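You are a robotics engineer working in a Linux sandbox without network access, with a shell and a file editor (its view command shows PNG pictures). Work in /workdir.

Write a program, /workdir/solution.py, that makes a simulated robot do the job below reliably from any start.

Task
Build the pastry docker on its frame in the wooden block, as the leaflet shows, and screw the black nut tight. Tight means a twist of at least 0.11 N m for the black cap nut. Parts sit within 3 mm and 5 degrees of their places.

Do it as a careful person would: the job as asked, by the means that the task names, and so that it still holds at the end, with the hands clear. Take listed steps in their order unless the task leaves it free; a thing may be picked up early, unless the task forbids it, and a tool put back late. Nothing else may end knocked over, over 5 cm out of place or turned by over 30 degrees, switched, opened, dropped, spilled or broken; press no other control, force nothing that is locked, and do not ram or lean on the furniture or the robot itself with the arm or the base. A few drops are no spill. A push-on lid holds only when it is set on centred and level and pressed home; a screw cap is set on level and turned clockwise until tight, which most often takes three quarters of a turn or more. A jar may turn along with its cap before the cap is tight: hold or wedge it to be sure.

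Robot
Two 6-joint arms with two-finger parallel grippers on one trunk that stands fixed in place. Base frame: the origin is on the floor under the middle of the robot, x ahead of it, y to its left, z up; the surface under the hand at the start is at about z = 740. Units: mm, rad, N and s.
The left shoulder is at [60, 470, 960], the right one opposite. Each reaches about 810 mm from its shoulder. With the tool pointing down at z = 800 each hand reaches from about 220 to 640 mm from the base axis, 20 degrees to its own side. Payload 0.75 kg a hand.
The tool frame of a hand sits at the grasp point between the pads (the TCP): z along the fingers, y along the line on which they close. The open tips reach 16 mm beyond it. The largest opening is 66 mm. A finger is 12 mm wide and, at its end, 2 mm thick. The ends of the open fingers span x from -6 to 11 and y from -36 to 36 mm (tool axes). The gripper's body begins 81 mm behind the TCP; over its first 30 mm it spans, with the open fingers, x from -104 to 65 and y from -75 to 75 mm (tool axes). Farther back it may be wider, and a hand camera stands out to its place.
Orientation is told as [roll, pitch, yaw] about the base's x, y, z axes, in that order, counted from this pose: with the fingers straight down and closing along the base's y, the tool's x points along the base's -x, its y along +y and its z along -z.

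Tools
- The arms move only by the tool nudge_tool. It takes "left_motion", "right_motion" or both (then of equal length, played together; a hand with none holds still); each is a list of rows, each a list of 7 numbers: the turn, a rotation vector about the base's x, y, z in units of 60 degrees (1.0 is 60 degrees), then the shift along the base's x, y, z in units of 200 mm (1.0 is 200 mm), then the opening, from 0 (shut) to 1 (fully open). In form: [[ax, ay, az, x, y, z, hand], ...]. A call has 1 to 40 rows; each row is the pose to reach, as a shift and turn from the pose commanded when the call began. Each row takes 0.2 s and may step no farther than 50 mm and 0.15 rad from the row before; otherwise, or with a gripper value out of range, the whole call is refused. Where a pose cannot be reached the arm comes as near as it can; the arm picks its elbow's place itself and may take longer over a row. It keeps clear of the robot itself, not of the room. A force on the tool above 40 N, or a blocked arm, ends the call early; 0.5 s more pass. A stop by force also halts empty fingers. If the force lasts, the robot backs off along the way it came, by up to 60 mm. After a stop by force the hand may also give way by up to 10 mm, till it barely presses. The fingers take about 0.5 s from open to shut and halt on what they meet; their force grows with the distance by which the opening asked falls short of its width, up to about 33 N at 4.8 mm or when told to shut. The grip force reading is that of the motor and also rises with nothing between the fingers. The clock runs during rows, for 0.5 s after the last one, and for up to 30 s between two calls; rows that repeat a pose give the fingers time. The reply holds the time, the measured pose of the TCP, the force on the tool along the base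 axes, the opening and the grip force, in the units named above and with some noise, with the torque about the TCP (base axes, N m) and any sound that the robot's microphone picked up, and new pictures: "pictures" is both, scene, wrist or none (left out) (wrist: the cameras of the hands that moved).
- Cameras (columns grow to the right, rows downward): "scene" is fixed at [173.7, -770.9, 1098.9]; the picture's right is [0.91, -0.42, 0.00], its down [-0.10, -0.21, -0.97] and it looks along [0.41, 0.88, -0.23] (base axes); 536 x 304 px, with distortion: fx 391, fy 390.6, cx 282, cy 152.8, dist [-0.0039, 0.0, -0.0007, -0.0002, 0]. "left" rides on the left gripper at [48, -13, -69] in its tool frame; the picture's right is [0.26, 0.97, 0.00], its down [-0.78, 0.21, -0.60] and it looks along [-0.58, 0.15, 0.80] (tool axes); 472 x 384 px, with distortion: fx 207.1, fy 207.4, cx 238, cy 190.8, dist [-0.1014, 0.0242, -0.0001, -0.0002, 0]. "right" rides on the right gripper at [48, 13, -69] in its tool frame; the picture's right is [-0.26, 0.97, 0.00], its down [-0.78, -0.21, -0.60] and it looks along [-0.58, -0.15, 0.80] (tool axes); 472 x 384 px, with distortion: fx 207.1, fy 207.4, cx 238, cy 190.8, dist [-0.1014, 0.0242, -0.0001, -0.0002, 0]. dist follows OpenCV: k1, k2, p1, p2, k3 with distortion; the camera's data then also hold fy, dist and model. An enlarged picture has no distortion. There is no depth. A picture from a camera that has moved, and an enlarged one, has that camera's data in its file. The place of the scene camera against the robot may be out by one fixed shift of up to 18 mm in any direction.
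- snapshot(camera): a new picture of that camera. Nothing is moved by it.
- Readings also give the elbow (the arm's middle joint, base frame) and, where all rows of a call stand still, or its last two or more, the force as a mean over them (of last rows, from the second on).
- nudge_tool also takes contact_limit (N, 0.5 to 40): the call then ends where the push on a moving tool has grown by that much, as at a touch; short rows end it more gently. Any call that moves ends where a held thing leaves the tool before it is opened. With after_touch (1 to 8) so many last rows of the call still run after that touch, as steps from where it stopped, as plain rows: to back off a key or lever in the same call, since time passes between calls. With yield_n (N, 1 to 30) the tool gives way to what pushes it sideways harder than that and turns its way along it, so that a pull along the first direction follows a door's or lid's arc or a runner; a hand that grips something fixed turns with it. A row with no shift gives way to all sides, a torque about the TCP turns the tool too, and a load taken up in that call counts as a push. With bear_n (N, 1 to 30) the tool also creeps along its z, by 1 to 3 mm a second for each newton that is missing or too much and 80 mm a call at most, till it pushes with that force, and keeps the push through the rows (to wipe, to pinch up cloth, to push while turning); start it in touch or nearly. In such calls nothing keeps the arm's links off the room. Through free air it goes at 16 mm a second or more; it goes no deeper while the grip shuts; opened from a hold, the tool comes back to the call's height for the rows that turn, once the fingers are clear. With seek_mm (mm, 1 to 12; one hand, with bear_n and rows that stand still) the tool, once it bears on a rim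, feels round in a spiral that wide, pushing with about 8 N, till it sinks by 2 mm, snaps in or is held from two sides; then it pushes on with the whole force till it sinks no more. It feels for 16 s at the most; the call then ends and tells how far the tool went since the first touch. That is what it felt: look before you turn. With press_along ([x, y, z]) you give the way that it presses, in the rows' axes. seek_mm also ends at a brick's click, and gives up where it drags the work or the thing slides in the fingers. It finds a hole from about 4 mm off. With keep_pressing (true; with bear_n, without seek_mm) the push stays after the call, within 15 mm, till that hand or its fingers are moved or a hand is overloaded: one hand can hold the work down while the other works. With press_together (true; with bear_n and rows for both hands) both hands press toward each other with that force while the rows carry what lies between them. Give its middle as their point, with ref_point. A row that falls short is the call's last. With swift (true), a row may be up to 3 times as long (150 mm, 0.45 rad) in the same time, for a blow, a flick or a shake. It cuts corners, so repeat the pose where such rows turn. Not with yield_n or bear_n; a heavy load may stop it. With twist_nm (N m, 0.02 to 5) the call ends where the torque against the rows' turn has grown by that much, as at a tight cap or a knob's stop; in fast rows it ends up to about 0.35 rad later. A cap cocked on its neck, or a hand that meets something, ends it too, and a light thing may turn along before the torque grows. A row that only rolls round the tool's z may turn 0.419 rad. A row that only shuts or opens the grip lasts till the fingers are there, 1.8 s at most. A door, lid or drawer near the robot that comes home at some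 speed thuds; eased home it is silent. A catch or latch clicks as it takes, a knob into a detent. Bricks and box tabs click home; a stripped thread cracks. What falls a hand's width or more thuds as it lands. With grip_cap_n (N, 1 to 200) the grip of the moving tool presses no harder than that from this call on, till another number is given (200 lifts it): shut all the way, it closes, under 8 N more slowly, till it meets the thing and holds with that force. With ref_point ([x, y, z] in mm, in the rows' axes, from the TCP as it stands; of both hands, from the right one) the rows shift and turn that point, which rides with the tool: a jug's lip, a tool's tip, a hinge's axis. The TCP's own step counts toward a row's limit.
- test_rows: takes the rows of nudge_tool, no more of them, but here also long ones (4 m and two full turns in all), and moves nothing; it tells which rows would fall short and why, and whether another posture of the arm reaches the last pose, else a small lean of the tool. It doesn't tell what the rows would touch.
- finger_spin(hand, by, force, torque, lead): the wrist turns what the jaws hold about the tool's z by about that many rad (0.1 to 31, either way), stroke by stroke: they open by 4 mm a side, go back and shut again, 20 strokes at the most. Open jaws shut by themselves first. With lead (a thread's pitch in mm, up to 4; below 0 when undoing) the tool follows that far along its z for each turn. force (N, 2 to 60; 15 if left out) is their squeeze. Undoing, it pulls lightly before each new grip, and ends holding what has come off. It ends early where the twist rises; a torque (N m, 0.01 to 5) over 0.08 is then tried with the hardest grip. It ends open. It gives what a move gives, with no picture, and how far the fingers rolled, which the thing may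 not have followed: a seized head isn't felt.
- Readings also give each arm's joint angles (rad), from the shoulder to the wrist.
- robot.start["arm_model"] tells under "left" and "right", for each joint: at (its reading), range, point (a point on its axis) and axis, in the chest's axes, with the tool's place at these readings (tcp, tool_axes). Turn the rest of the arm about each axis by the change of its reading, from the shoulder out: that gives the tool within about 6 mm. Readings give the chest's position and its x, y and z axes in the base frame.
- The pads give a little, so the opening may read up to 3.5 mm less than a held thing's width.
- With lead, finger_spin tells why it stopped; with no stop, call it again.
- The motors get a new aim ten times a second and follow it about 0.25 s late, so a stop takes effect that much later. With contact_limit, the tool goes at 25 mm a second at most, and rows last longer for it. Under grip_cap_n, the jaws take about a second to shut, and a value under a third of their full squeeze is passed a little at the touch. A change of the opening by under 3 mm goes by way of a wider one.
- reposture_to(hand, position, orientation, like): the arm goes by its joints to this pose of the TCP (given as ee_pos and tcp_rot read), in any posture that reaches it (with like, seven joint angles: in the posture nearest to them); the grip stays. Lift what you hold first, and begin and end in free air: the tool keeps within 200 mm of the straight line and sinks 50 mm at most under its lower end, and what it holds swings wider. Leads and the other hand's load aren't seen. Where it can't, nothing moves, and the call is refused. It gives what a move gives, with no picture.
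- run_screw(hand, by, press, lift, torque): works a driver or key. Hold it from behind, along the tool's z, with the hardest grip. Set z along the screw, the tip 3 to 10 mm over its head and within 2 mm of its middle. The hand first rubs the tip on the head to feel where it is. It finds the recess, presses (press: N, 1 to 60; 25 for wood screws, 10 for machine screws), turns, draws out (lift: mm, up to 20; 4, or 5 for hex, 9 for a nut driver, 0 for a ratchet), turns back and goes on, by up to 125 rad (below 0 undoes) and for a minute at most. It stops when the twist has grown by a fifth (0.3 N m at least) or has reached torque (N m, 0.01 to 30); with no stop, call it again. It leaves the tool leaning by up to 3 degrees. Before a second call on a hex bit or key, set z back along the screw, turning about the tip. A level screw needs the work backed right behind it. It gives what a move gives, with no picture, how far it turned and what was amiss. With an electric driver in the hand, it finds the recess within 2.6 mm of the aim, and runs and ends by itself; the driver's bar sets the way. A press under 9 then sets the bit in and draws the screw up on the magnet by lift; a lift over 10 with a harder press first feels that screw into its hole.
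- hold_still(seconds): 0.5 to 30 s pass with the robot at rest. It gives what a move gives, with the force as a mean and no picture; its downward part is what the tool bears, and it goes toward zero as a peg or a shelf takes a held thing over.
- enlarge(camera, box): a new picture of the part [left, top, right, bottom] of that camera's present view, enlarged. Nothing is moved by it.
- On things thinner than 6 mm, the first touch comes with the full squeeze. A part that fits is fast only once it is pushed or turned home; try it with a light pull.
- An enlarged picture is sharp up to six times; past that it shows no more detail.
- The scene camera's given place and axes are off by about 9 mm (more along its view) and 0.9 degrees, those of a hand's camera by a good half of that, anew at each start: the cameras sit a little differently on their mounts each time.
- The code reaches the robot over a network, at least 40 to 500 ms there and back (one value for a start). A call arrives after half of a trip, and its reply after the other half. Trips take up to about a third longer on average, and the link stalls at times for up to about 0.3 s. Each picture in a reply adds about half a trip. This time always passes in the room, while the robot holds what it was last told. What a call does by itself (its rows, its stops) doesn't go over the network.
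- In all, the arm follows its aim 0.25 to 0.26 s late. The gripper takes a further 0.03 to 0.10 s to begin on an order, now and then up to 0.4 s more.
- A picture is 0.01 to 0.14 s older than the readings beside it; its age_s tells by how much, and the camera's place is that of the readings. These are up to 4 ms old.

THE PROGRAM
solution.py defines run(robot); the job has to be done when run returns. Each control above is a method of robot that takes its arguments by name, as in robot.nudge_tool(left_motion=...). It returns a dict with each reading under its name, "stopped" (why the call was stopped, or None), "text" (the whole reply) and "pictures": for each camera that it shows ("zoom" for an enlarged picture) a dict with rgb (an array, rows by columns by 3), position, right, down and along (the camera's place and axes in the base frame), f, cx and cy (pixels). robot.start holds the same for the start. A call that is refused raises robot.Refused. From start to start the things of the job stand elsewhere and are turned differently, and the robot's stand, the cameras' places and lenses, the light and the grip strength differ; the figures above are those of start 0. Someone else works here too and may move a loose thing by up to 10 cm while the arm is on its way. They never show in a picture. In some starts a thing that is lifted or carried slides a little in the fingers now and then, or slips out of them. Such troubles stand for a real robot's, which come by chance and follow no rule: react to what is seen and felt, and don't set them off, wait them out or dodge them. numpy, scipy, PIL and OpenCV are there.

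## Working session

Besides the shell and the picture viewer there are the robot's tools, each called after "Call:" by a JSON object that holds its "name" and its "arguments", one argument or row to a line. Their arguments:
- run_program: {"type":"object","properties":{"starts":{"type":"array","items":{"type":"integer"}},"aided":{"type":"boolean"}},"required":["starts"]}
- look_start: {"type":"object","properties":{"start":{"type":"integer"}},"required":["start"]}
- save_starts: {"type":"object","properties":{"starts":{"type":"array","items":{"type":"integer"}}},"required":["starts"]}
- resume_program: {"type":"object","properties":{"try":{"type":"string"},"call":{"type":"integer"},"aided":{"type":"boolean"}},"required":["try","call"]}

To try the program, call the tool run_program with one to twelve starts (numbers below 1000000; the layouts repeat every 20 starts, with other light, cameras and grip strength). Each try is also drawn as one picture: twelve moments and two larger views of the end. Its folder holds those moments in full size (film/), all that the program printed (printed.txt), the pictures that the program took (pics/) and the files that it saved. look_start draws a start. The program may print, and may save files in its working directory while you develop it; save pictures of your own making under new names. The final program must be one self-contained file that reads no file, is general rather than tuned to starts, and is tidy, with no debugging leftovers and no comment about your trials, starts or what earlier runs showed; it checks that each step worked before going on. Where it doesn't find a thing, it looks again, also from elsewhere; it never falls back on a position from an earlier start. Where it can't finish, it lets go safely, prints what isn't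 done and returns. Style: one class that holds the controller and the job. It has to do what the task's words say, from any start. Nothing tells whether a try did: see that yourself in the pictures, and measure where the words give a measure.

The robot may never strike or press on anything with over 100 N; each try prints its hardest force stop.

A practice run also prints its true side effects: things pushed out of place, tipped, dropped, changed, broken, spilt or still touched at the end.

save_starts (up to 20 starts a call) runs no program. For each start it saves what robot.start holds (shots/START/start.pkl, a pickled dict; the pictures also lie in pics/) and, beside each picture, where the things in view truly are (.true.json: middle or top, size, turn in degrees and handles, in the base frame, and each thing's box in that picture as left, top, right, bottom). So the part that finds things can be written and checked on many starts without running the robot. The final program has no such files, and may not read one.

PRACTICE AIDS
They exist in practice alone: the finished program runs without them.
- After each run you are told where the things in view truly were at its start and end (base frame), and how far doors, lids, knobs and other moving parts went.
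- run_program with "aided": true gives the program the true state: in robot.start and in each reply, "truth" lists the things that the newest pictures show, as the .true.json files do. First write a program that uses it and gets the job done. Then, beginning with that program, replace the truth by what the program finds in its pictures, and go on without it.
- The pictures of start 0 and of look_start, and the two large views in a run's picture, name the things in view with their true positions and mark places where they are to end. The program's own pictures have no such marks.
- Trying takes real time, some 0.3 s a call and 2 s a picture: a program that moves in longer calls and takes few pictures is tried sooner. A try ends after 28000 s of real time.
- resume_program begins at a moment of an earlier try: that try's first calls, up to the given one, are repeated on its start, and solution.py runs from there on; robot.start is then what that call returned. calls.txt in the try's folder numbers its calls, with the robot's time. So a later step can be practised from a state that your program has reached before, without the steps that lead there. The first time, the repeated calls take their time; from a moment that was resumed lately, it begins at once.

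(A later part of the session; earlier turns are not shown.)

Call:
{"name": "run_program", "arguments": {
  "starts": [2,3,4,5,6,7,8,9,11,14,15,16],
  "aided": true
}}

```text
start 2: the program ran to its end; ended at 760 s after 423 calls; force stops 0; side effects: none; picture: runs/018_start2/film.png
truly, at the start (base frame, mm): spiked wheel middle [513.0, 200.0, 754.0], turned -91.0 degrees; red spacer middle [626.0, -200.0, 754.0], turned -90.0 degrees; spiked wheel middle [511.0, -210.0, 754.0], turned -78.0 degrees; red spacer middle [626.0, 192.0, 754.0], turned -91.0 degrees; spiked wheel middle [623.0, 280.0, 754.0], turned -71.0 degrees; red spacer middle [506.0, -298.0, 754.0], turned -90.0 degrees; spiked wheel middle [616.0, -290.0, 754.0], turned -83.0 degrees; black cap nut middle [518.0, 288.0, 757.0], turned -91.0 degrees; docker frame middle [536.0, -13.0, 817.0], turned -90.0 degrees; yellow cutting board middle [566.0, -250.0, 744.0], turned -90.0 degrees; wooden assembly block middle [536.0, 0.0, 783.0], turned -90.0 degrees; yellow cutting board middle [572.0, 239.0, 744.0], turned -91.0 degrees
truly, at the end (base frame, mm): spiked wheel middle [537.0, 65.0, 789.0], turned -121.0 degrees; spiked wheel middle [539.0, 65.0, 829.0], turned -60.0 degrees; spiked wheel middle [538.0, 65.0, 809.0], turned -91.0 degrees; spiked wheel middle [539.0, 64.0, 849.0], turned -32.0 degrees; black cap nut middle [539.0, 65.0, 864.0], turned -96.0 degrees; yellow cutting board middle [566.0, -250.0, 744.0], turned -90.0 degrees; yellow cutting board middle [572.0, 239.0, 744.0], turned -91.0 degrees; docker frame middle [537.0, -14.0, 817.0], turned -91.0 degrees
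5, 0.04] [-3.4, 1.0, 1.4]
[380 676s] seen nut [527.96  53.98 858.34] axis [-2.99 -2.3 ] score 0.65
[380 676s]    TRUE black cap nut [538.0, 65.0, 865.0] tilt 1 yaw 60.0
[381 678s] nut from tip [ 2.57  1.69 -8.47]
[382 682s] twist [-0.07, -0.04, 0.07] [-4.2, 1.3, -0.6]
[385 687s] seen nut [525.57  54.4  858.21] axis [-0.84 -0.36] score 0.73
[385 687s]    TRUE black cap nut [536.0, 65.0, 865.0] tilt 0 yaw -41.0
[386 689s] nut from tip [ 0.18  2.12 -8.59]
[387 693s] twist [-0.08, -0.06, 0.03] [-4.2, 2.0, -0.3]
[390 698s] seen nut [524.57  54.08 858.46] axis [-3.04  0.43] score 0.65
[390 698s]    TRUE black cap nut [536.0, 65.0, 865.0] tilt 0 yaw -140.0
[391 701s] nut from tip [-0.81  1.79 -8.34]
[392 704s] twist [0.04, -0.12, 0.09] [-2.6, 1.3, -0.1]
[395 710s] seen nut [525.68  54.22 857.09] axis [-4.12  0.83] score 0.69
[395 710s]    TRUE black cap nut [536.0, 65.0, 864.0] tilt 0 yaw 120.0
[396 712s] nut from tip [ 0.29  1.94 -9.71]
[397 716s] twist [0.0, -0.01, 0.05] [-4.4, 2.4, 1.6]
[400 721s] seen nut [521.29  52.55 860.  ] axis [-1.18  0.29] score 0.62
[400 721s]    TRUE black cap nut [537.0, 65.0, 864.0] tilt 0 yaw 19.0
[401 723s] settle [-0.11  0.58  1.73] [-0.05 -0.06 -0.16]
[402 724s] nut from tip [-4.1   0.26 -6.8 ]
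[403 728s] twist [0.01, -0.1, 0.16] [-3.7, 3.4, 1.1]
[406 733s] seen nut [521.61  51.43 859.46] axis [-1.83  1.38] score 0.66
[406 733s]    TRUE black cap nut [537.0, 64.0, 864.0] tilt 0 yaw -78.0
[407 735s] nut from tip [-3.77 -0.86 -7.35]
  [408] STOPPED nudge_tool stopped in row 7 (left hand): the held thing left the tool; the commanded pose is now the measured one
  [408] nudge_tool: stopped in row 7 (left hand): the held thing left the tool; the commanded pose is now the measured one
[412 741s] seen nut [524.12  53.16 859.19] axis [3.29 0.71] score 0.69
[412 741s]    TRUE black cap nut [539.0, 64.0, 864.0] tilt 1 yaw -83.0
[413 743s] settle [ 0.33 -0.19  0.25] [ 0.09 -0.01 -0.27]
[414 744s] nut from tip [-1.27  0.87 -7.62]
[415 746s] twist [0.03, -0.04, 0.2] [3.6, -3.7, -2.8]
[416 747s] twist [-0.05, 0.04, 0.25] [4.4, -3.9, -1.7]
[417 749s] twist [-0.02, -0.04, 0.21] [3.1, -3.2, -0.8]
[418 751s] twist [0.02, -0.02, 0.22] [3.0, -3.5, -2.7]
[419 753s] twist [0.03, -0.02, 0.28] [1.8, -2.2, -2.2]
The nut bears a twist of 0.16 N m.
[422 756s] seen nut [527.23  53.02 857.92] axis [ 2.29 -0.83] score 0.69
[422 756s]    TRUE black cap nut [539.0, 65.0, 864.0] tilt 2 yaw -96.0
[422 756s] === LEVEL 8
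The docker is built and its nut is tight.

start 3: the program ran to its end; ended at 802 s after 438 calls; force stops 0; side effects: none; picture: runs/018_start3/film.png
truly, at the start (base frame, mm): spiked wheel middle [508.0, 210.0, 754.0], turned -90.0 degrees; red spacer middle [648.0, -198.0, 754.0], turned -99.0 degrees; spiked wheel middle [533.0, -190.0, 754.0], turned -87.0 degrees; red spacer middle [621.0, 205.0, 754.0], turned -90.0 degrees; spiked wheel middle [616.0, 292.0, 754.0], turned -70.0 degrees; red spacer middle [515.0, -277.0, 754.0], turned -99.0 degrees; spiked wheel middle [625.0, -286.0, 754.0], turned -92.0 degrees; black cap nut middle [511.0, 298.0, 757.0], turned -90.0 degrees; docker frame middle [536.0, -13.0, 817.0], turned -90.0 degrees; wooden assembly block middle [536.0, 0.0, 783.0], turned -90.0 degrees; yellow cutting board middle [581.0, -238.0, 744.0], turned -99.0 degrees; yellow cutting board middle [566.0, 250.0, 744.0], turned -90.0 degrees
truly, at the end (base frame, mm): spiked wheel middle [536.0, 66.0, 789.0], turned -123.0 degrees; red spacer middle [536.0, 65.0, 839.0], turned -70.0 degrees; spiked wheel middle [536.0, 65.0, 829.0], turned -62.0 degrees; spiked wheel middle [536.0, 65.0, 809.0], turned -121.0 degrees; red spacer middle [536.0, 65.0, 819.0], turned -68.0 degrees; spiked wheel middle [536.0, 65.0, 849.0], turned -61.0 degrees; black cap nut middle [536.0, 66.0, 864.0], turned -96.0 degrees; yellow cutting board middle [565.0, 248.0, 744.0], turned -90.0 degrees; yellow cutting board middle [581.0, -238.0, 744.0], turned -99.0 degrees; docker frame middle [535.0, -13.0, 817.0], turned -91.0 degrees; wooden assembly block middle [536.0, 0.0, 783.0], turned -90.0 degrees
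97 730s]    TRUE black cap nut [536.0, 66.0, 865.0] tilt 0 yaw -135.0
[399 732s] seen nut [531.    64.2  859.99] axis [ 0.2  -0.54] score 0.59
[399 732s]    TRUE black cap nut [536.0, 66.0, 865.0] tilt 0 yaw -135.0
[400 734s] settle [-0.78  0.1  -1.79] [ 0.27 -0.01  0.03]
[401 736s] nut from tip [-0.77 -0.35 -8.13]
[402 740s] twist [0.01, -0.03, 0.05] [-4.2, 1.9, 2.6]
[405 745s] seen nut [525.61  60.77 862.21] axis [0.95 2.32] score 0.51
[405 745s]    TRUE black cap nut [537.0, 66.0, 864.0] tilt 0 yaw 125.0
[407 747s] seen nut [531.47  64.32 859.6 ] axis [ 0.49 -1.25] score 0.6
[407 747s]    TRUE black cap nut [537.0, 66.0, 864.0] tilt 0 yaw 125.0
[408 749s] settle [0.06 0.28 1.18] [-0.19  0.02  0.03]
[409 751s] nut from tip [-0.3  -0.23 -8.52]
[410 755s] twist [0.04, -0.06, 0.04] [-3.6, 2.1, 0.5]
[413 760s] seen nut [531.15  64.1  859.09] axis [-0.57 -0.49] score 0.59
[413 760s]    TRUE black cap nut [536.0, 66.0, 864.0] tilt 0 yaw 26.0
[414 763s] nut from tip [-0.62 -0.45 -9.03]
[415 767s] twist [0.02, 0.03, 0.1] [-3.5, 2.5, 0.5]
[418 773s] seen nut [520.31  60.11 863.66] axis [4.84 1.28] score 0.57
[418 773s]    TRUE black cap nut [537.0, 66.0, 864.0] tilt 0 yaw -74.0
[420 775s] seen nut [531.28  64.04 858.62] axis [0.19 0.02] score 0.66
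[420 775s]    TRUE black cap nut [537.0, 66.0, 864.0] tilt 0 yaw -74.0
[421 777s] settle [ 0.35 -0.72  0.13] [ 0.06 -0.23  0.  ]
[422 778s] nut from tip [-0.49 -0.52 -9.49]
  [423] STOPPED nudge_tool stopped in row 4 (left hand): the torque grew by the amount asked; the commanded pose is now the measured one
  [423] nudge_tool: stopped in row 4 (left hand): the torque grew by the amount asked; the commanded pose is now the measured one
[427 784s] seen nut [528.87  64.87 859.08] axis [ 0.55 -1.01] score 0.51
[427 784s]    TRUE black cap nut [536.0, 66.0, 864.0] tilt 0 yaw -88.0
[429 786s] seen nut [529.98  64.72 858.73] axis [ 0.2  -0.97] score 0.62
[429 786s]    TRUE black cap nut [536.0, 66.0, 864.0] tilt 0 yaw -88.0
[430 788s] settle [-0.34  0.08 -1.33] [-0.17  0.29 -0.06]
[431 789s] nut from tip [-1.79  0.17 -9.39]
[432 791s] twist [-0.03, -0.14, 0.24] [4.1, -4.6, -2.1]
[433 793s] twist [0.03, -0.09, 0.23] [2.7, -5.3, -2.4]
[434 794s] twist [0.02, 0.02, 0.33] [4.6, -5.0, -0.8]
The nut bears a twist of 0.17 N m.
[437 797s] seen nut [530.98  64.68 858.2 ] axis [ 0.52 -0.46] score 0.67
[437 797s]    TRUE black cap nut [536.0, 66.0, 864.0] tilt 0 yaw -96.0
[437 797s] === LEVEL 8
The docker is built and its nut is tight.

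start 4: the program ran to its end; ended at 775 s after 430 calls; force stops 0; side effects: none; picture: runs/018_start4/film.png
truly, at the start (base frame, mm): spiked wheel middle [507.0, 217.0, 754.0], turned -94.0 degrees; red spacer middle [627.0, -182.0, 754.0], turned -90.0 degrees; spiked wheel middle [512.0, -193.0, 754.0], turned -78.0 degrees; red spacer middle [619.0, 205.0, 754.0], turned -94.0 degrees; spiked wheel middle [620.0, 292.0, 754.0], turned -74.0 degrees; red spacer middle [507.0, -281.0, 754.0], turned -90.0 degrees; spiked wheel middle [617.0, -272.0, 754.0], turned -83.0 degrees; black cap nut middle [515.0, 305.0, 757.0], turned -94.0 degrees; docker frame middle [536.0, -13.0, 817.0], turned -90.0 degrees; wooden assembly block middle [536.0, 0.0, 783.0], turned -90.0 degrees; yellow cutting board middle [567.0, 253.0, 744.0], turned -94.0 degrees
truly, at the end (base frame, mm): spiked wheel middle [537.0, 65.0, 789.0], turned -120.0 degrees; red spacer middle [537.0, 64.0, 839.0], turned -66.0 degrees; spiked wheel middle [537.0, 65.0, 829.0], turned -61.0 degrees; red spacer middle [537.0, 65.0, 799.0], turned -133.0 degrees; spiked wheel middle [537.0, 65.0, 809.0], turned -121.0 degrees; red spacer middle [537.0, 65.0, 819.0], turned -61.0 degrees; spiked wheel middle [537.0, 64.0, 849.0], turned -32.0 degrees; black cap nut middle [537.0, 65.0, 864.0], turned -97.0 degrees; yellow cutting board middle [565.0, 249.0, 744.0], turned -94.0 degrees; yellow cutting board middle [567.0, -231.0, 744.0], turned -90.0 degrees; docker frame middle [534.0, -14.0, 817.0], turned -92.0 degrees; wooden assembly block middle [534.0, -1.0, 783.0], turned -92.0 degrees
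[1.13 1.01 0.93] [-0.   -0.    0.19]
[385 683s] nut from tip [ 1.26 -0.92 -8.17]
[386 687s] twist [0.03, 0.04, 0.05] [-4.8, 1.9, -0.5]
[389 692s] seen nut [548.38  70.87 859.64] axis [-3.45  1.26] score 0.64
[389 692s]    TRUE black cap nut [538.0, 65.0, 865.0] tilt 1 yaw 64.0
[390 694s] nut from tip [ 0.92 -0.91 -8.12]
[391 698s] twist [0.0, -0.08, 0.01] [-5.1, 2.0, 0.2]
[394 704s] seen nut [549.07  70.84 859.63] axis [-3.93  1.57] score 0.67
[394 704s]    TRUE black cap nut [538.0, 65.0, 865.0] tilt 1 yaw -37.0
[395 706s] nut from tip [ 1.61 -0.95 -8.13]
[396 710s] twist [0.0, 0.07, 0.06] [-5.8, 3.1, 1.2]
[399 715s] seen nut [550.36  70.64 858.88] axis [-3.66  1.14] score 0.62
[399 715s]    TRUE black cap nut [539.0, 65.0, 865.0] tilt 1 yaw -136.0
[400 717s] nut from tip [ 2.9  -1.15 -8.88]
[401 721s] twist [0.04, 0.17, 0.05] [-6.4, 3.5, 1.8]
[404 726s] seen nut [550.2   70.31 859.2 ] axis [-2.64  1.8 ] score 0.67
[404 726s]    TRUE black cap nut [540.0, 65.0, 864.0] tilt 2 yaw 125.0
[405 729s] nut from tip [ 2.74 -1.48 -8.56]
[406 733s] twist [-0.04, -0.02, 0.07] [-5.2, 2.8, -1.1]
[409 738s] seen nut [549.51  70.9  858.92] axis [-2.38 -0.18] score 0.63
[409 738s]    TRUE black cap nut [539.0, 65.0, 864.0] tilt 1 yaw 24.0
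[410 740s] nut from tip [ 2.05 -0.88 -8.84]
[411 744s] twist [0.0, -0.03, 0.15] [-5.0, 2.5, 0.8]
[414 750s] seen nut [549.51  70.96 858.33] axis [-3.04  0.9 ] score 0.64
[414 750s]    TRUE black cap nut [539.0, 65.0, 864.0] tilt 1 yaw -76.0
[415 752s] nut from tip [ 2.04 -0.82 -9.43]
  [416] STOPPED nudge_tool stopped in row 4 (left hand): the torque grew by the amount asked; the commanded pose is now the measured one
  [416] nudge_tool: stopped in row 4 (left hand): the torque grew by the amount asked; the commanded pose is now the measured one
[420 758s] seen nut [544.92  71.38 859.14] axis [2.04 1.81] score 0.6
[420 758s]    TRUE black cap nut [538.0, 64.0, 864.0] tilt 1 yaw -87.0
[421 760s] settle [-0.27  0.77  1.17] [-0.21  0.08  0.02]
[422 761s] nut from tip [-2.54 -0.4  -8.63]
[423 762s] twist [0.02, -0.11, 0.16] [4.6, -4.2, -0.4]
[424 764s] twist [0.02, -0.14, 0.25] [3.4, -3.0, 0.7]
[425 766s] twist [-0.03, 0.07, 0.23] [4.5, -4.1, 0.7]
[426 768s] twist [-0.03, 0.03, 0.33] [1.8, -2.3, 0.1]
The nut bears a twist of 0.18 N m.
[429 770s] seen nut [546.79  72.35 858.28] axis [ 0.74 -0.58] score 0.69
[429 770s]    TRUE black cap nut [537.0, 65.0, 864.0] tilt 0 yaw -97.0
[429 770s] === LEVEL 8
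The docker is built and its nut is tight.

start 5: the program ran to its end; ended at 971 s after 512 calls; force stops 0; side effects: none; picture: runs/018_start5/film.png
truly, at the start (base frame, mm): spiked wheel middle [511.0, 197.0, 754.0], turned -89.0 degrees; red spacer middle [625.0, -182.0, 754.0], turned -85.0 degrees; spiked wheel middle [511.0, -202.0, 754.0], turned -73.0 degrees; red spacer middle [624.0, 195.0, 754.0], turned -89.0 degrees; spiked wheel middle [617.0, 282.0, 754.0], turned -69.0 degrees; red spacer middle [513.0, -290.0, 754.0], turned -85.0 degrees; spiked wheel middle [622.0, -273.0, 754.0], turned -78.0 degrees; black cap nut middle [512.0, 285.0, 757.0], turned -89.0 degrees; docker frame middle [536.0, -13.0, 817.0], turned -90.0 degrees; yellow cutting board middle [569.0, -237.0, 744.0], turned -85.0 degrees; wooden assembly block middle [536.0, 0.0, 783.0], turned -90.0 degrees; yellow cutting board middle [568.0, 238.0, 744.0], turned -89.0 degrees
truly, at the end (base frame, mm): spiked wheel middle [541.0, 64.0, 789.0], turned -121.0 degrees; red spacer middle [542.0, 64.0, 839.0], turned -61.0 degrees; spiked wheel middle [542.0, 64.0, 829.0], turned -31.0 degrees; spiked wheel middle [541.0, 64.0, 809.0], turned -121.0 degrees; red spacer middle [541.0, 64.0, 819.0], turned -54.0 degrees; spiked wheel middle [542.0, 64.0, 849.0], turned -31.0 degrees; black cap nut middle [542.0, 64.0, 864.0], turned -93.0 degrees; yellow cutting board middle [569.0, -237.0, 744.0], turned -85.0 degrees; yellow cutting board middle [568.0, 238.0, 744.0], turned -89.0 degrees; docker frame middle [538.0, -14.0, 817.0], turned -92.0 degrees; wooden assembly block middle [538.0, -1.0, 783.0], turned -91.0 degrees
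.11 0.12 0.16]
[468 882s] nut from tip [ 8.45  1.63 -9.5 ]
[469 886s] twist [0.04, 0.0, 0.02] [-3.9, 2.6, 0.5]
[472 891s] seen nut [535.4   39.69 856.44] axis [-4.14 -0.15] score 0.67
[472 891s]    TRUE black cap nut [542.0, 65.0, 865.0] tilt 1 yaw -37.0
[473 894s] nut from tip [ 8.49  1.01 -9.  ]
[474 898s] twist [0.04, 0.23, 0.09] [-5.1, 4.1, 0.6]
[477 903s] seen nut [536.01  40.3  855.56] axis [-3.61 -2.87] score 0.62
[477 903s]    TRUE black cap nut [542.0, 64.0, 865.0] tilt 1 yaw -136.0
[478 906s] nut from tip [ 9.1   1.63 -9.88]
[479 910s] twist [0.03, 0.07, 0.07] [-5.6, 2.1, 2.0]
[482 915s] seen nut [534.94  39.14 856.24] axis [-2.74 -0.02] score 0.72
[482 915s]    TRUE black cap nut [543.0, 64.0, 864.0] tilt 2 yaw 125.0
[483 918s] nut from tip [ 8.04  0.47 -9.2 ]
[484 922s] twist [0.06, 0.03, 0.02] [-4.2, 1.8, 0.6]
[487 927s] seen nut [532.72  38.97 856.21] axis [-0.73  0.26] score 0.68
[487 927s]    TRUE black cap nut [541.0, 65.0, 864.0] tilt 1 yaw 24.0
[488 930s] nut from tip [ 5.82  0.3  -9.23]
[489 934s] twist [-0.02, -0.1, 0.14] [-0.2, -0.9, 0.2]
[492 939s] seen nut [519.21  34.38 862.93] axis [5.3  1.04] score 0.62
[492 939s]    TRUE black cap nut [541.0, 65.0, 864.0] tilt 1 yaw -76.0
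[494 942s] seen nut [532.33  39.48 855.69] axis [-0.   -0.75] score 0.67
[494 942s]    TRUE black cap nut [541.0, 65.0, 864.0] tilt 1 yaw -76.0
[495 944s] settle [-1.16  0.63 -0.96] [-0.12  0.    0.22]
[496 945s] nut from tip [ 5.43  0.81 -9.75]
  [497] STOPPED nudge_tool stopped in row 4 (left hand): the torque grew by the amount asked; the commanded pose is now the measured one
  [497] nudge_tool: stopped in row 4 (left hand): the torque grew by the amount asked; the commanded pose is now the measured one
[501 951s] seen nut [526.38  39.9  858.32] axis [ 3.23 -0.04] score 0.58
[501 951s]    TRUE black cap nut [541.0, 64.0, 864.0] tilt 1 yaw -88.0
[502 953s] settle [-1.02 -1.    2.58] [-0.13 -0.08 -0.24]
[503 955s] settle [ 0.22 -0.07  2.93] [-0.03 -0.2  -0.16]
[504 956s] settle [ 0.75 -0.38  2.07] [-0.03 -0.21 -0.27]
[505 958s] nut from tip [-0.52  1.22 -7.12]
[506 959s] twist [0.07, 0.03, 0.2] [4.4, -3.2, -0.3]
[507 961s] twist [-0.02, -0.02, 0.24] [2.9, -3.3, 0.4]
[508 963s] twist [-0.13, 0.04, 0.33] [0.8, -2.7, 0.0]
The nut bears a twist of 0.18 N m.
[511 966s] seen nut [532.29  38.41 856.19] axis [ 1.82 -0.55] score 0.67
[511 966s]    TRUE black cap nut [542.0, 64.0, 864.0] tilt 1 yaw -93.0
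[511 966s] === LEVEL 8
The docker is built and its nut is tight.

start 6: the program ran to its end; ended at 874 s after 442 calls; force stops 0; side effects: none; picture: runs/018_start6/film.png
truly, at the start (base frame, mm): spiked wheel middle [509.0, 213.0, 754.0], turned -89.0 degrees; red spacer middle [626.0, -200.0, 754.0], turned -90.0 degrees; spiked wheel middle [511.0, -210.0, 754.0], turned -78.0 degrees; red spacer middle [622.0, 211.0, 754.0], turned -89.0 degrees; spiked wheel middle [615.0, 298.0, 754.0], turned -69.0 degrees; red spacer middle [506.0, -298.0, 754.0], turned -90.0 degrees; spiked wheel middle [616.0, -290.0, 754.0], turned -83.0 degrees; black cap nut middle [510.0, 301.0, 757.0], turned -89.0 degrees; docker frame middle [536.0, -13.0, 817.0], turned -90.0 degrees; wooden assembly block middle [536.0, 0.0, 783.0], turned -90.0 degrees; yellow cutting board middle [566.0, -250.0, 744.0], turned -90.0 degrees; yellow cutting board middle [566.0, 255.0, 744.0], turned -89.0 degrees
truly, at the end (base frame, mm): spiked wheel middle [538.0, 64.0, 789.0], turned -123.0 degrees; red spacer middle [538.0, 64.0, 839.0], turned -62.0 degrees; spiked wheel middle [538.0, 64.0, 829.0], turned -68.0 degrees; spiked wheel middle [538.0, 64.0, 809.0], turned -124.0 degrees; red spacer middle [538.0, 64.0, 819.0], turned -64.0 degrees; spiked wheel middle [538.0, 64.0, 849.0], turned -35.0 degrees; black cap nut middle [538.0, 64.0, 864.0], turned -98.0 degrees; yellow cutting board middle [564.0, 250.0, 744.0], turned -88.0 degrees; yellow cutting board middle [566.0, -251.0, 744.0], turned -90.0 degrees; docker frame middle [532.0, -14.0, 817.0], turned -94.0 degrees; wooden assembly block middle [533.0, -1.0, 783.0], turned -94.0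 degrees
anded pose is now the measured one
  [404] nudge_tool: stopped in row 5 (left hand): the torque grew by the amount asked; the commanded pose is now the measured one
[408 816s] seen nut [539.54  67.84 860.98] axis [ 2.78 -0.23] score 0.59
[408 816s]    TRUE black cap nut [536.0, 65.0, 864.0] tilt 1 yaw -93.0
[409 818s] settle [2.11 1.71 1.81] [ 0.31 -0.41  0.  ]
[410 820s] settle [-0.26 -0.4  -0.71] [-0.05 -0.17  0.11]
[411 821s] nut from tip [-1.05  1.28 -7.26]
[412 823s] twist [-0.02, -0.03, 0.37] [4.3, -4.1, -0.4]
[413 825s] twist [0.04, 0.02, 0.25] [3.9, -3.8, 0.6]
[414 827s] twist [-0.08, 0.0, 0.11] [2.7, -2.4, 0.2]
[415 829s] twist [-0.14, 0.16, 0.23] [2.8, -2.4, 0.2]
[416 831s] twist [0.05, 0.08, 0.13] [3.6, -2.1, -0.7]
[417 832s] twist [0.02, 0.04, 0.21] [0.1, -0.6, 3.0]
[418 834s] twist [-0.01, -0.03, 0.15] [-3.1, 1.8, 3.9]
[419 836s] twist [0.0, 0.05, 0.05] [-1.2, 0.6, 3.8]
  [420] STOPPED nudge_tool stopped in row 6 (left hand): the held thing left the tool; the commanded pose is now the measured one
  [420] nudge_tool: stopped in row 6 (left hand): the held thing left the tool; the commanded pose is now the measured one
[421 839s] twist [0.07, 0.06, 0.03] [0.6, 1.3, 1.2]
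[422 841s] twist [0.03, 0.03, 0.0] [-0.8, 3.3, 7.4]
[425 846s] seen nut [542.49  63.55 860.75] axis [0.38 0.5 ] score 0.55
[425 846s]    TRUE black cap nut [540.0, 63.0, 864.0] tilt 1 yaw -94.0
[427 849s] seen nut [544.94  64.56 859.32] axis [0.73 2.28] score 0.62
[427 849s]    TRUE black cap nut [540.0, 63.0, 864.0] tilt 1 yaw -94.0
[428 851s] settle [ 0.33  0.96 -1.02] [0.14 0.05 0.09]
[429 853s] nut from tip [ 4.35 -1.99 -8.92]
  [430] STOPPED nudge_tool stopped in row 2 (left hand): the torque grew by the amount asked; the commanded pose is now the measured one
  [430] nudge_tool: stopped in row 2 (left hand): the torque grew by the amount asked; the commanded pose is now the measured one
[434 858s] seen nut [540.56  66.04 861.03] axis [ 2.37 -0.39] score 0.57
[434 858s]    TRUE black cap nut [538.0, 63.0, 864.0] tilt 1 yaw -94.0
[435 861s] settle [-0.85 -0.17  0.72] [ 0.19 -0.13 -0.35]
[436 862s] nut from tip [-0.03 -0.52 -7.2 ]
[437 864s] twist [0.0, -0.12, 0.37] [3.5, -2.6, 0.3]
[438 866s] twist [0.04, 0.08, 0.39] [4.1, -4.6, -0.1]
The nut bears a twist of 0.31 N m.
[441 869s] seen nut [544.23  65.62 859.03] axis [ 0.65 -0.28] score 0.66
[441 869s]    TRUE black cap nut [538.0, 64.0, 864.0] tilt 0 yaw -98.0
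[441 869s] === LEVEL 8
The docker is built and its nut is tight.

start 7: the program ran to its end; ended at 1077 s after 505 calls; force stops 0; side effects: none; picture: runs/018_start7/film.png
truly, at the start (base frame, mm): spiked wheel middle [508.0, 210.0, 754.0], turned -90.0 degrees; red spacer middle [619.0, -184.0, 754.0], turned -81.0 degrees; spiked wheel middle [506.0, -211.0, 754.0], turned -69.0 degrees; red spacer middle [621.0, 205.0, 754.0], turned -90.0 degrees; spiked wheel middle [616.0, 292.0, 754.0], turned -70.0 degrees; red spacer middle [515.0, -299.0, 754.0], turned -81.0 degrees; spiked wheel middle [622.0, -275.0, 754.0], turned -74.0 degrees; black cap nut middle [511.0, 298.0, 757.0], turned -90.0 degrees; docker frame middle [536.0, -13.0, 817.0], turned -90.0 degrees; yellow cutting board middle [566.0, 250.0, 744.0], turned -90.0 degrees; wooden assembly block middle [536.0, 0.0, 783.0], turned -90.0 degrees; yellow cutting board middle [567.0, -243.0, 744.0], turned -81.0 degrees
truly, at the end (base frame, mm): spiked wheel middle [540.0, 63.0, 789.0], turned -120.0 degrees; red spacer middle [541.0, 63.0, 839.0], turned 117.0 degrees; spiked wheel middle [541.0, 63.0, 829.0], turned -32.0 degrees; spiked wheel middle [541.0, 63.0, 809.0], turned -121.0 degrees; spiked wheel middle [541.0, 63.0, 849.0], turned -33.0 degrees; black cap nut middle [542.0, 63.0, 864.0], turned -97.0 degrees; yellow cutting board middle [568.0, 252.0, 744.0], turned -90.0 degrees; yellow cutting board middle [567.0, -243.0, 744.0], turned -81.0 degrees; docker frame middle [538.0, -15.0, 817.0], turned -92.0 degrees; wooden assembly block middle [538.0, -2.0, 783.0], turned -91.0 degrees
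0.11 -0.06 -0.29]
[469 1010s] nut from tip [-1.01 -2.85 -9.59]
  [470] STOPPED nudge_tool stopped in row 6 (left hand): the torque grew by the amount asked; the commanded pose is now the measured one
  [470] nudge_tool: stopped in row 6 (left hand): the torque grew by the amount asked; the commanded pose is now the measured one
[474 1017s] seen nut [525.2   64.15 859.18] axis [ 2.72 -1.06] score 0.62
[474 1017s]    TRUE black cap nut [539.0, 64.0, 864.0] tilt 1 yaw -95.0
[475 1020s] settle [ 0.79  0.51 -1.48] [-0.04  0.04 -0.28]
[476 1021s] nut from tip [-4.72  0.16 -7.63]
  [477] STOPPED nudge_tool stopped in row 4 (left hand): the held thing left the tool; the commanded pose is now the measured one
  [477] nudge_tool: stopped in row 4 (left hand): the held thing left the tool; the commanded pose is now the measured one
[478 1024s] twist [-0.02, -0.06, -0.02] [-0.9, 2.4, -0.4]
[479 1026s] twist [0.1, 0.04, 0.01] [-3.1, 2.8, 10.2]
[480 1029s] twist [0.02, 0.05, 0.08] [-4.7, 3.7, 10.0]
[481 1031s] twist [0.06, 0.08, 0.05] [-4.4, 4.2, 11.0]
[482 1033s] twist [0.0, 0.04, 0.04] [-3.7, 3.5, 9.6]
[483 1035s] twist [0.07, 0.03, 0.04] [-2.7, 2.5, 9.8]
[484 1037s] twist [-0.06, -0.01, 0.08] [-2.7, 2.7, 9.7]
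[485 1040s] twist [-0.02, 0.0, 0.0] [-4.4, 4.6, 4.0]
[486 1042s] twist [0.01, 0.04, 0.03] [-4.3, 3.7, 7.6]
[487 1044s] twist [-0.02, -0.01, 0.04] [-3.5, 2.4, 5.5]
[490 1048s] seen nut [530.78  59.57 857.2 ] axis [-2.3   2.99] score 0.65
[490 1048s]    TRUE black cap nut [540.0, 63.0, 864.0] tilt 1 yaw -95.0
[491 1051s] settle [0.49 0.76 0.47] [-0.05 -0.07  0.1 ]
[492 1053s] nut from tip [ 0.86 -4.42 -9.6 ]
  [493] STOPPED nudge_tool stopped in row 2 (left hand): the torque grew by the amount asked; the commanded pose is now the measured one
  [493] nudge_tool: stopped in row 2 (left hand): the torque grew by the amount asked; the commanded pose is now the measured one
[497 1060s] seen nut [527.77  62.16 858.97] axis [ 2.45 -0.66] score 0.63
[497 1060s]    TRUE black cap nut [541.0, 62.0, 864.0] tilt 1 yaw -96.0
[498 1062s] settle [-0.48 -0.42  0.47] [0.16 0.07 0.14]
[499 1064s] nut from tip [-2.16 -1.83 -7.84]
[500 1066s] twist [0.03, -0.08, 0.29] [3.9, -5.0, 0.0]
[501 1068s] twist [-0.07, 0.03, 0.38] [4.5, -5.5, -1.3]
The nut bears a twist of 0.22 N m.
[504 1072s] seen nut [532.09  62.01 857.21] axis [ 1.65 -0.76] score 0.75
[504 1072s]    TRUE black cap nut [542.0, 63.0, 864.0] tilt 1 yaw -97.0
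[504 1072s] === LEVEL 8
The docker is built and its nut is tight.

start 8: the program ran to its end; ended at 785 s after 424 calls; force stops 0; side effects: none; picture: runs/018_start8/film.png
truly, at the start (base frame, mm): spiked wheel middle [508.0, 210.0, 754.0], turned -90.0 degrees; red spacer middle [653.0, -212.0, 754.0], turned -104.0 degrees; spiked wheel middle [539.0, -194.0, 754.0], turned -92.0 degrees; red spacer middle [621.0, 205.0, 754.0], turned -90.0 degrees; spiked wheel middle [616.0, 292.0, 754.0], turned -70.0 degrees; red spacer middle [513.0, -279.0, 754.0], turned -104.0 degrees; spiked wheel middle [622.0, -297.0, 754.0], turned -97.0 degrees; black cap nut middle [511.0, 298.0, 757.0], turned -90.0 degrees; docker frame middle [536.0, -13.0, 817.0], turned -90.0 degrees; yellow cutting board middle [583.0, -246.0, 744.0], turned -104.0 degrees; wooden assembly block middle [536.0, 0.0, 783.0], turned -90.0 degrees
truly, at the end (base frame, mm): spiked wheel middle [540.0, 63.0, 789.0], turned -121.0 degrees; spiked wheel middle [541.0, 63.0, 829.0], turned -79.0 degrees; red spacer middle [540.0, 63.0, 799.0], turned -127.0 degrees; spiked wheel middle [541.0, 63.0, 809.0], turned -122.0 degrees; red spacer middle [541.0, 63.0, 819.0], turned -79.0 degrees; spiked wheel middle [541.0, 62.0, 849.0], turned -93.0 degrees; black cap nut middle [541.0, 63.0, 864.0], turned -98.0 degrees; yellow cutting board middle [566.0, 250.0, 744.0], turned -90.0 degrees; yellow cutting board middle [583.0, -246.0, 744.0], turned -104.0 degrees; docker frame middle [536.0, -15.0, 817.0], turned -93.0 degrees; wooden assembly block middle [536.0, -2.0, 783.0], turned -92.0 degrees
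 0.89 -0.57] [ 0.09 -0.   -0.14]
[379 690s] nut from tip [ 4.61 -2.41 -7.9 ]
[380 694s] twist [-0.01, -0.05, 0.06] [-5.0, 2.3, 0.0]
[383 700s] seen nut [542.69  54.81 860.61] axis [-3.73  1.21] score 0.69
[383 700s]    TRUE black cap nut [540.0, 63.0, 865.0] tilt 1 yaw 72.0
[384 702s] nut from tip [ 5.15 -2.09 -7.93]
[385 707s] twist [0.01, -0.03, 0.08] [-5.0, 3.1, 0.2]
[388 712s] seen nut [542.28  54.27 860.39] axis [-4.71 -0.89] score 0.76
[388 712s]    TRUE black cap nut [540.0, 63.0, 865.0] tilt 1 yaw -27.0
[389 714s] nut from tip [ 4.74 -2.62 -8.14]
[390 718s] twist [0.09, 0.05, 0.08] [-5.3, 1.7, 0.5]
[393 724s] seen nut [542.09  54.61 860.28] axis [-3.72  1.08] score 0.68
[393 724s]    TRUE black cap nut [540.0, 63.0, 865.0] tilt 1 yaw -127.0
[394 726s] nut from tip [ 4.56 -2.28 -8.25]
[395 730s] twist [0.05, 0.04, 0.07] [-5.2, 3.1, 0.5]
[398 736s] seen nut [541.74  54.52 859.94] axis [-3.98  1.72] score 0.71
[398 736s]    TRUE black cap nut [540.0, 63.0, 864.0] tilt 1 yaw 134.0
[399 738s] nut from tip [ 4.2  -2.38 -8.59]
[400 742s] twist [0.05, 0.01, 0.04] [-5.4, 2.9, -0.5]
[403 747s] seen nut [541.49  53.88 859.72] axis [-3.82  1.59] score 0.69
[403 747s]    TRUE black cap nut [540.0, 62.0, 864.0] tilt 1 yaw 35.0
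[404 749s] nut from tip [ 3.95 -3.02 -8.81]
[405 754s] twist [0.03, 0.05, 0.06] [-6.1, 3.4, 0.8]
[408 759s] seen nut [541.89  53.82 859.67] axis [-4.58  1.78] score 0.74
[408 759s]    TRUE black cap nut [540.0, 62.0, 864.0] tilt 1 yaw -65.0
[409 762s] nut from tip [ 4.36 -3.07 -8.86]
  [410] STOPPED nudge_tool stopped in row 4 (left hand): the torque grew by the amount asked; the commanded pose is now the measured one
  [410] nudge_tool: stopped in row 4 (left hand): the torque grew by the amount asked; the commanded pose is now the measured one
[414 767s] seen nut [537.96  55.92 860.42] axis [ 0.91 -0.7 ] score 0.67
[414 767s]    TRUE black cap nut [539.0, 63.0, 864.0] tilt 0 yaw -88.0
[415 769s] settle [-0.37 -1.56  0.74] [-0.08  0.17 -0.06]
[416 770s] nut from tip [ 0.42 -0.98 -8.11]
[417 772s] twist [0.13, -0.01, 0.23] [4.2, -4.9, 0.3]
[418 774s] twist [0.07, 0.02, 0.25] [3.7, -3.6, 0.8]
[419 776s] twist [-0.09, -0.03, 0.19] [1.9, -3.6, -1.0]
[420 777s] twist [-0.05, 0.06, 0.36] [2.0, -2.5, -0.7]
The nut bears a twist of 0.13 N m.
[423 780s] seen nut [540.96  55.74 859.67] axis [ 1.9  -0.79] score 0.7
[423 780s]    TRUE black cap nut [541.0, 63.0, 864.0] tilt 1 yaw -98.0
[423 780s] === LEVEL 8
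The docker is built and its nut is tight.

start 9: the program ran to its end; ended at 760 s after 418 calls; force stops 0; side effects: none; picture: runs/018_start9/film.png
truly, at the start (base frame, mm): spiked wheel middle [509.0, 210.0, 754.0], turned -95.0 degrees; red spacer middle [633.0, -199.0, 754.0], turned -94.0 degrees; spiked wheel middle [518.0, -201.0, 754.0], turned -82.0 degrees; red spacer middle [621.0, 194.0, 754.0], turned -95.0 degrees; spiked wheel middle [624.0, 282.0, 754.0], turned -75.0 degrees; red spacer middle [507.0, -288.0, 754.0], turned -94.0 degrees; spiked wheel middle [617.0, -288.0, 754.0], turned -87.0 degrees; black cap nut middle [520.0, 297.0, 757.0], turned -95.0 degrees; docker frame middle [536.0, -13.0, 817.0], turned -90.0 degrees; wooden assembly block middle [536.0, 0.0, 783.0], turned -90.0 degrees; yellow cutting board middle [570.0, -244.0, 744.0], turned -94.0 degrees
truly, at the end (base frame, mm): spiked wheel middle [537.0, 66.0, 789.0], turned -121.0 degrees; spiked wheel middle [536.0, 66.0, 829.0], turned -62.0 degrees; red spacer middle [537.0, 65.0, 799.0], turned -130.0 degrees; spiked wheel middle [537.0, 65.0, 809.0], turned -121.0 degrees; red spacer middle [536.0, 66.0, 819.0], turned -62.0 degrees; spiked wheel middle [537.0, 66.0, 849.0], turned -31.0 degrees; black cap nut middle [537.0, 65.0, 864.0], turned -100.0 degrees; yellow cutting board middle [570.0, 244.0, 744.0], turned -95.0 degrees; yellow cutting board middle [570.0, -244.0, 744.0], turned -94.0 degrees; docker frame middle [536.0, -13.0, 817.0], turned -90.0 degrees; wooden assembly block middle [536.0, 0.0, 783.0], turned -90.0 degrees
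[373 669s] nut from tip [ 0.92  0.5  -8.17]
[374 673s] twist [0.03, -0.03, 0.06] [-3.6, 1.9, 1.7]
[377 678s] seen nut [538.04  70.49 858.07] axis [-3.96  0.73] score 0.65
[377 678s]    TRUE black cap nut [538.0, 65.0, 865.0] tilt 1 yaw 63.0
[378 681s] nut from tip [ 1.15  0.31 -7.82]
[379 685s] twist [-0.01, -0.03, 0.04] [-2.1, -1.1, -1.4]
[382 690s] seen nut [535.92  70.04 858.17] axis [-1.14  0.18] score 0.7
[382 690s]    TRUE black cap nut [537.0, 65.0, 865.0] tilt 0 yaw -38.0
[383 692s] nut from tip [-0.97 -0.14 -7.72]
[384 697s] twist [0.05, -0.02, 0.06] [-3.8, 2.1, -0.1]
[387 702s] seen nut [535.62  69.97 857.27] axis [-1.28 -0.34] score 0.63
[387 702s]    TRUE black cap nut [536.0, 65.0, 865.0] tilt 0 yaw -137.0
[388 704s] nut from tip [-1.27 -0.21 -8.63]
[389 708s] twist [0.02, 0.0, 0.06] [-3.5, 2.0, 1.1]
[392 713s] seen nut [536.16  69.46 857.64] axis [-4.64  2.39] score 0.66
[392 713s]    TRUE black cap nut [537.0, 65.0, 864.0] tilt 0 yaw 123.0
[393 716s] nut from tip [-0.73 -0.72 -8.26]
[394 720s] twist [0.05, -0.08, 0.05] [-3.2, 1.0, 0.1]
[397 725s] seen nut [538.35  69.99 856.34] axis [-5.39  0.5 ] score 0.68
[397 725s]    TRUE black cap nut [537.0, 65.0, 864.0] tilt 0 yaw 23.0
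[398 727s] nut from tip [ 1.46 -0.19 -9.55]
[399 731s] twist [0.04, 0.18, 0.07] [-5.6, 3.0, 2.5]
[402 736s] seen nut [538.27  70.   856.26] axis [-5.34  1.32] score 0.63
[402 736s]    TRUE black cap nut [537.0, 65.0, 864.0] tilt 0 yaw -77.0
[403 739s] nut from tip [ 1.38 -0.18 -9.63]
  [404] STOPPED nudge_tool stopped in row 5 (left hand): the torque grew by the amount asked; the commanded pose is now the measured one
  [404] nudge_tool: stopped in row 5 (left hand): the torque grew by the amount asked; the commanded pose is now the measured one
[408 744s] seen nut [528.45  71.26 858.62] axis [1.54 0.48] score 0.56
[408 744s]    TRUE black cap nut [534.0, 65.0, 864.0] tilt 1 yaw -96.0
[410 746s] seen nut [534.45  70.07 856.01] axis [-2.1  -0.18] score 0.64
[410 746s]    TRUE black cap nut [534.0, 65.0, 864.0] tilt 1 yaw -96.0
[411 748s] settle [-0.36 -0.45 -0.39] [0.1  0.05 0.06]
[412 750s] nut from tip [-2.44 -0.1  -9.88]
[413 751s] twist [-0.01, -0.11, 0.2] [3.8, -4.2, -1.4]
[414 753s] twist [0.1, 0.04, 0.31] [4.0, -3.7, -1.6]
The nut bears a twist of 0.14 N m.
[417 756s] seen nut [535.05  71.09 856.59] axis [ 0.35 -0.52] score 0.69
[417 756s]    TRUE black cap nut [537.0, 65.0, 864.0] tilt 0 yaw -100.0
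[417 756s] === LEVEL 8
The docker is built and its nut is tight.

start 11: the program ran to its end; ended at 887 s after 466 calls; force stops 0; side effects: none; picture: runs/018_start11/film.png
truly, at the start (base frame, mm): spiked wheel middle [508.0, 210.0, 754.0], turned -90.0 degrees; red spacer middle [638.0, -201.0, 754.0], turned -96.0 degrees; spiked wheel middle [522.0, -200.0, 754.0], turned -84.0 degrees; red spacer middle [621.0, 205.0, 754.0], turned -90.0 degrees; spiked wheel middle [616.0, 292.0, 754.0], turned -70.0 degrees; red spacer middle [508.0, -287.0, 754.0], turned -96.0 degrees; spiked wheel middle [619.0, -290.0, 754.0], turned -89.0 degrees; black cap nut middle [511.0, 298.0, 757.0], turned -90.0 degrees; docker frame middle [536.0, -13.0, 817.0], turned -90.0 degrees; wooden assembly block middle [536.0, 0.0, 783.0], turned -90.0 degrees; yellow cutting board middle [573.0, -245.0, 744.0], turned -96.0 degrees
truly, at the end (base frame, mm): spiked wheel middle [536.0, 65.0, 789.0], turned -120.0 degrees; spiked wheel middle [537.0, 65.0, 829.0], turned -63.0 degrees; spiked wheel middle [537.0, 65.0, 809.0], turned -120.0 degrees; spiked wheel middle [537.0, 65.0, 849.0], turned -58.0 degrees; black cap nut middle [537.0, 65.0, 864.0], turned -94.0 degrees; yellow cutting board middle [565.0, 247.0, 744.0], turned -90.0 degrees; yellow cutting board middle [573.0, -245.0, 744.0], turned -96.0 degrees; docker frame middle [536.0, -14.0, 817.0], turned -90.0 degrees; wooden assembly block middle [536.0, -1.0, 783.0], turned -90.0 degrees
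s [-1.68  0.26] score 0.63
[425 814s]    TRUE black cap nut [538.0, 65.0, 865.0] tilt 0 yaw -130.0
[426 816s] settle [ 1.03 -0.75  2.55] [-0.22 -0.2  -0.06]
[427 817s] settle [-1.13  0.92 -5.64] [ 0.23  0.24 -0.23]
[428 818s] settle [ 0.53 -0.61  4.46] [ 0.2   0.11 -0.07]
[429 820s] nut from tip [-1.37 -0.31 -8.78]
[430 824s] twist [-0.03, -0.24, 0.05] [-2.9, 1.2, -0.1]
[433 830s] seen nut [509.59  55.97 864.99] axis [4.57 2.61] score 0.61
[433 830s]    TRUE black cap nut [537.0, 65.0, 864.0] tilt 0 yaw 131.0
[435 832s] seen nut [523.74  61.46 858.66] axis [-0.01 -1.04] score 0.69
[435 832s]    TRUE black cap nut [537.0, 65.0, 864.0] tilt 0 yaw 131.0
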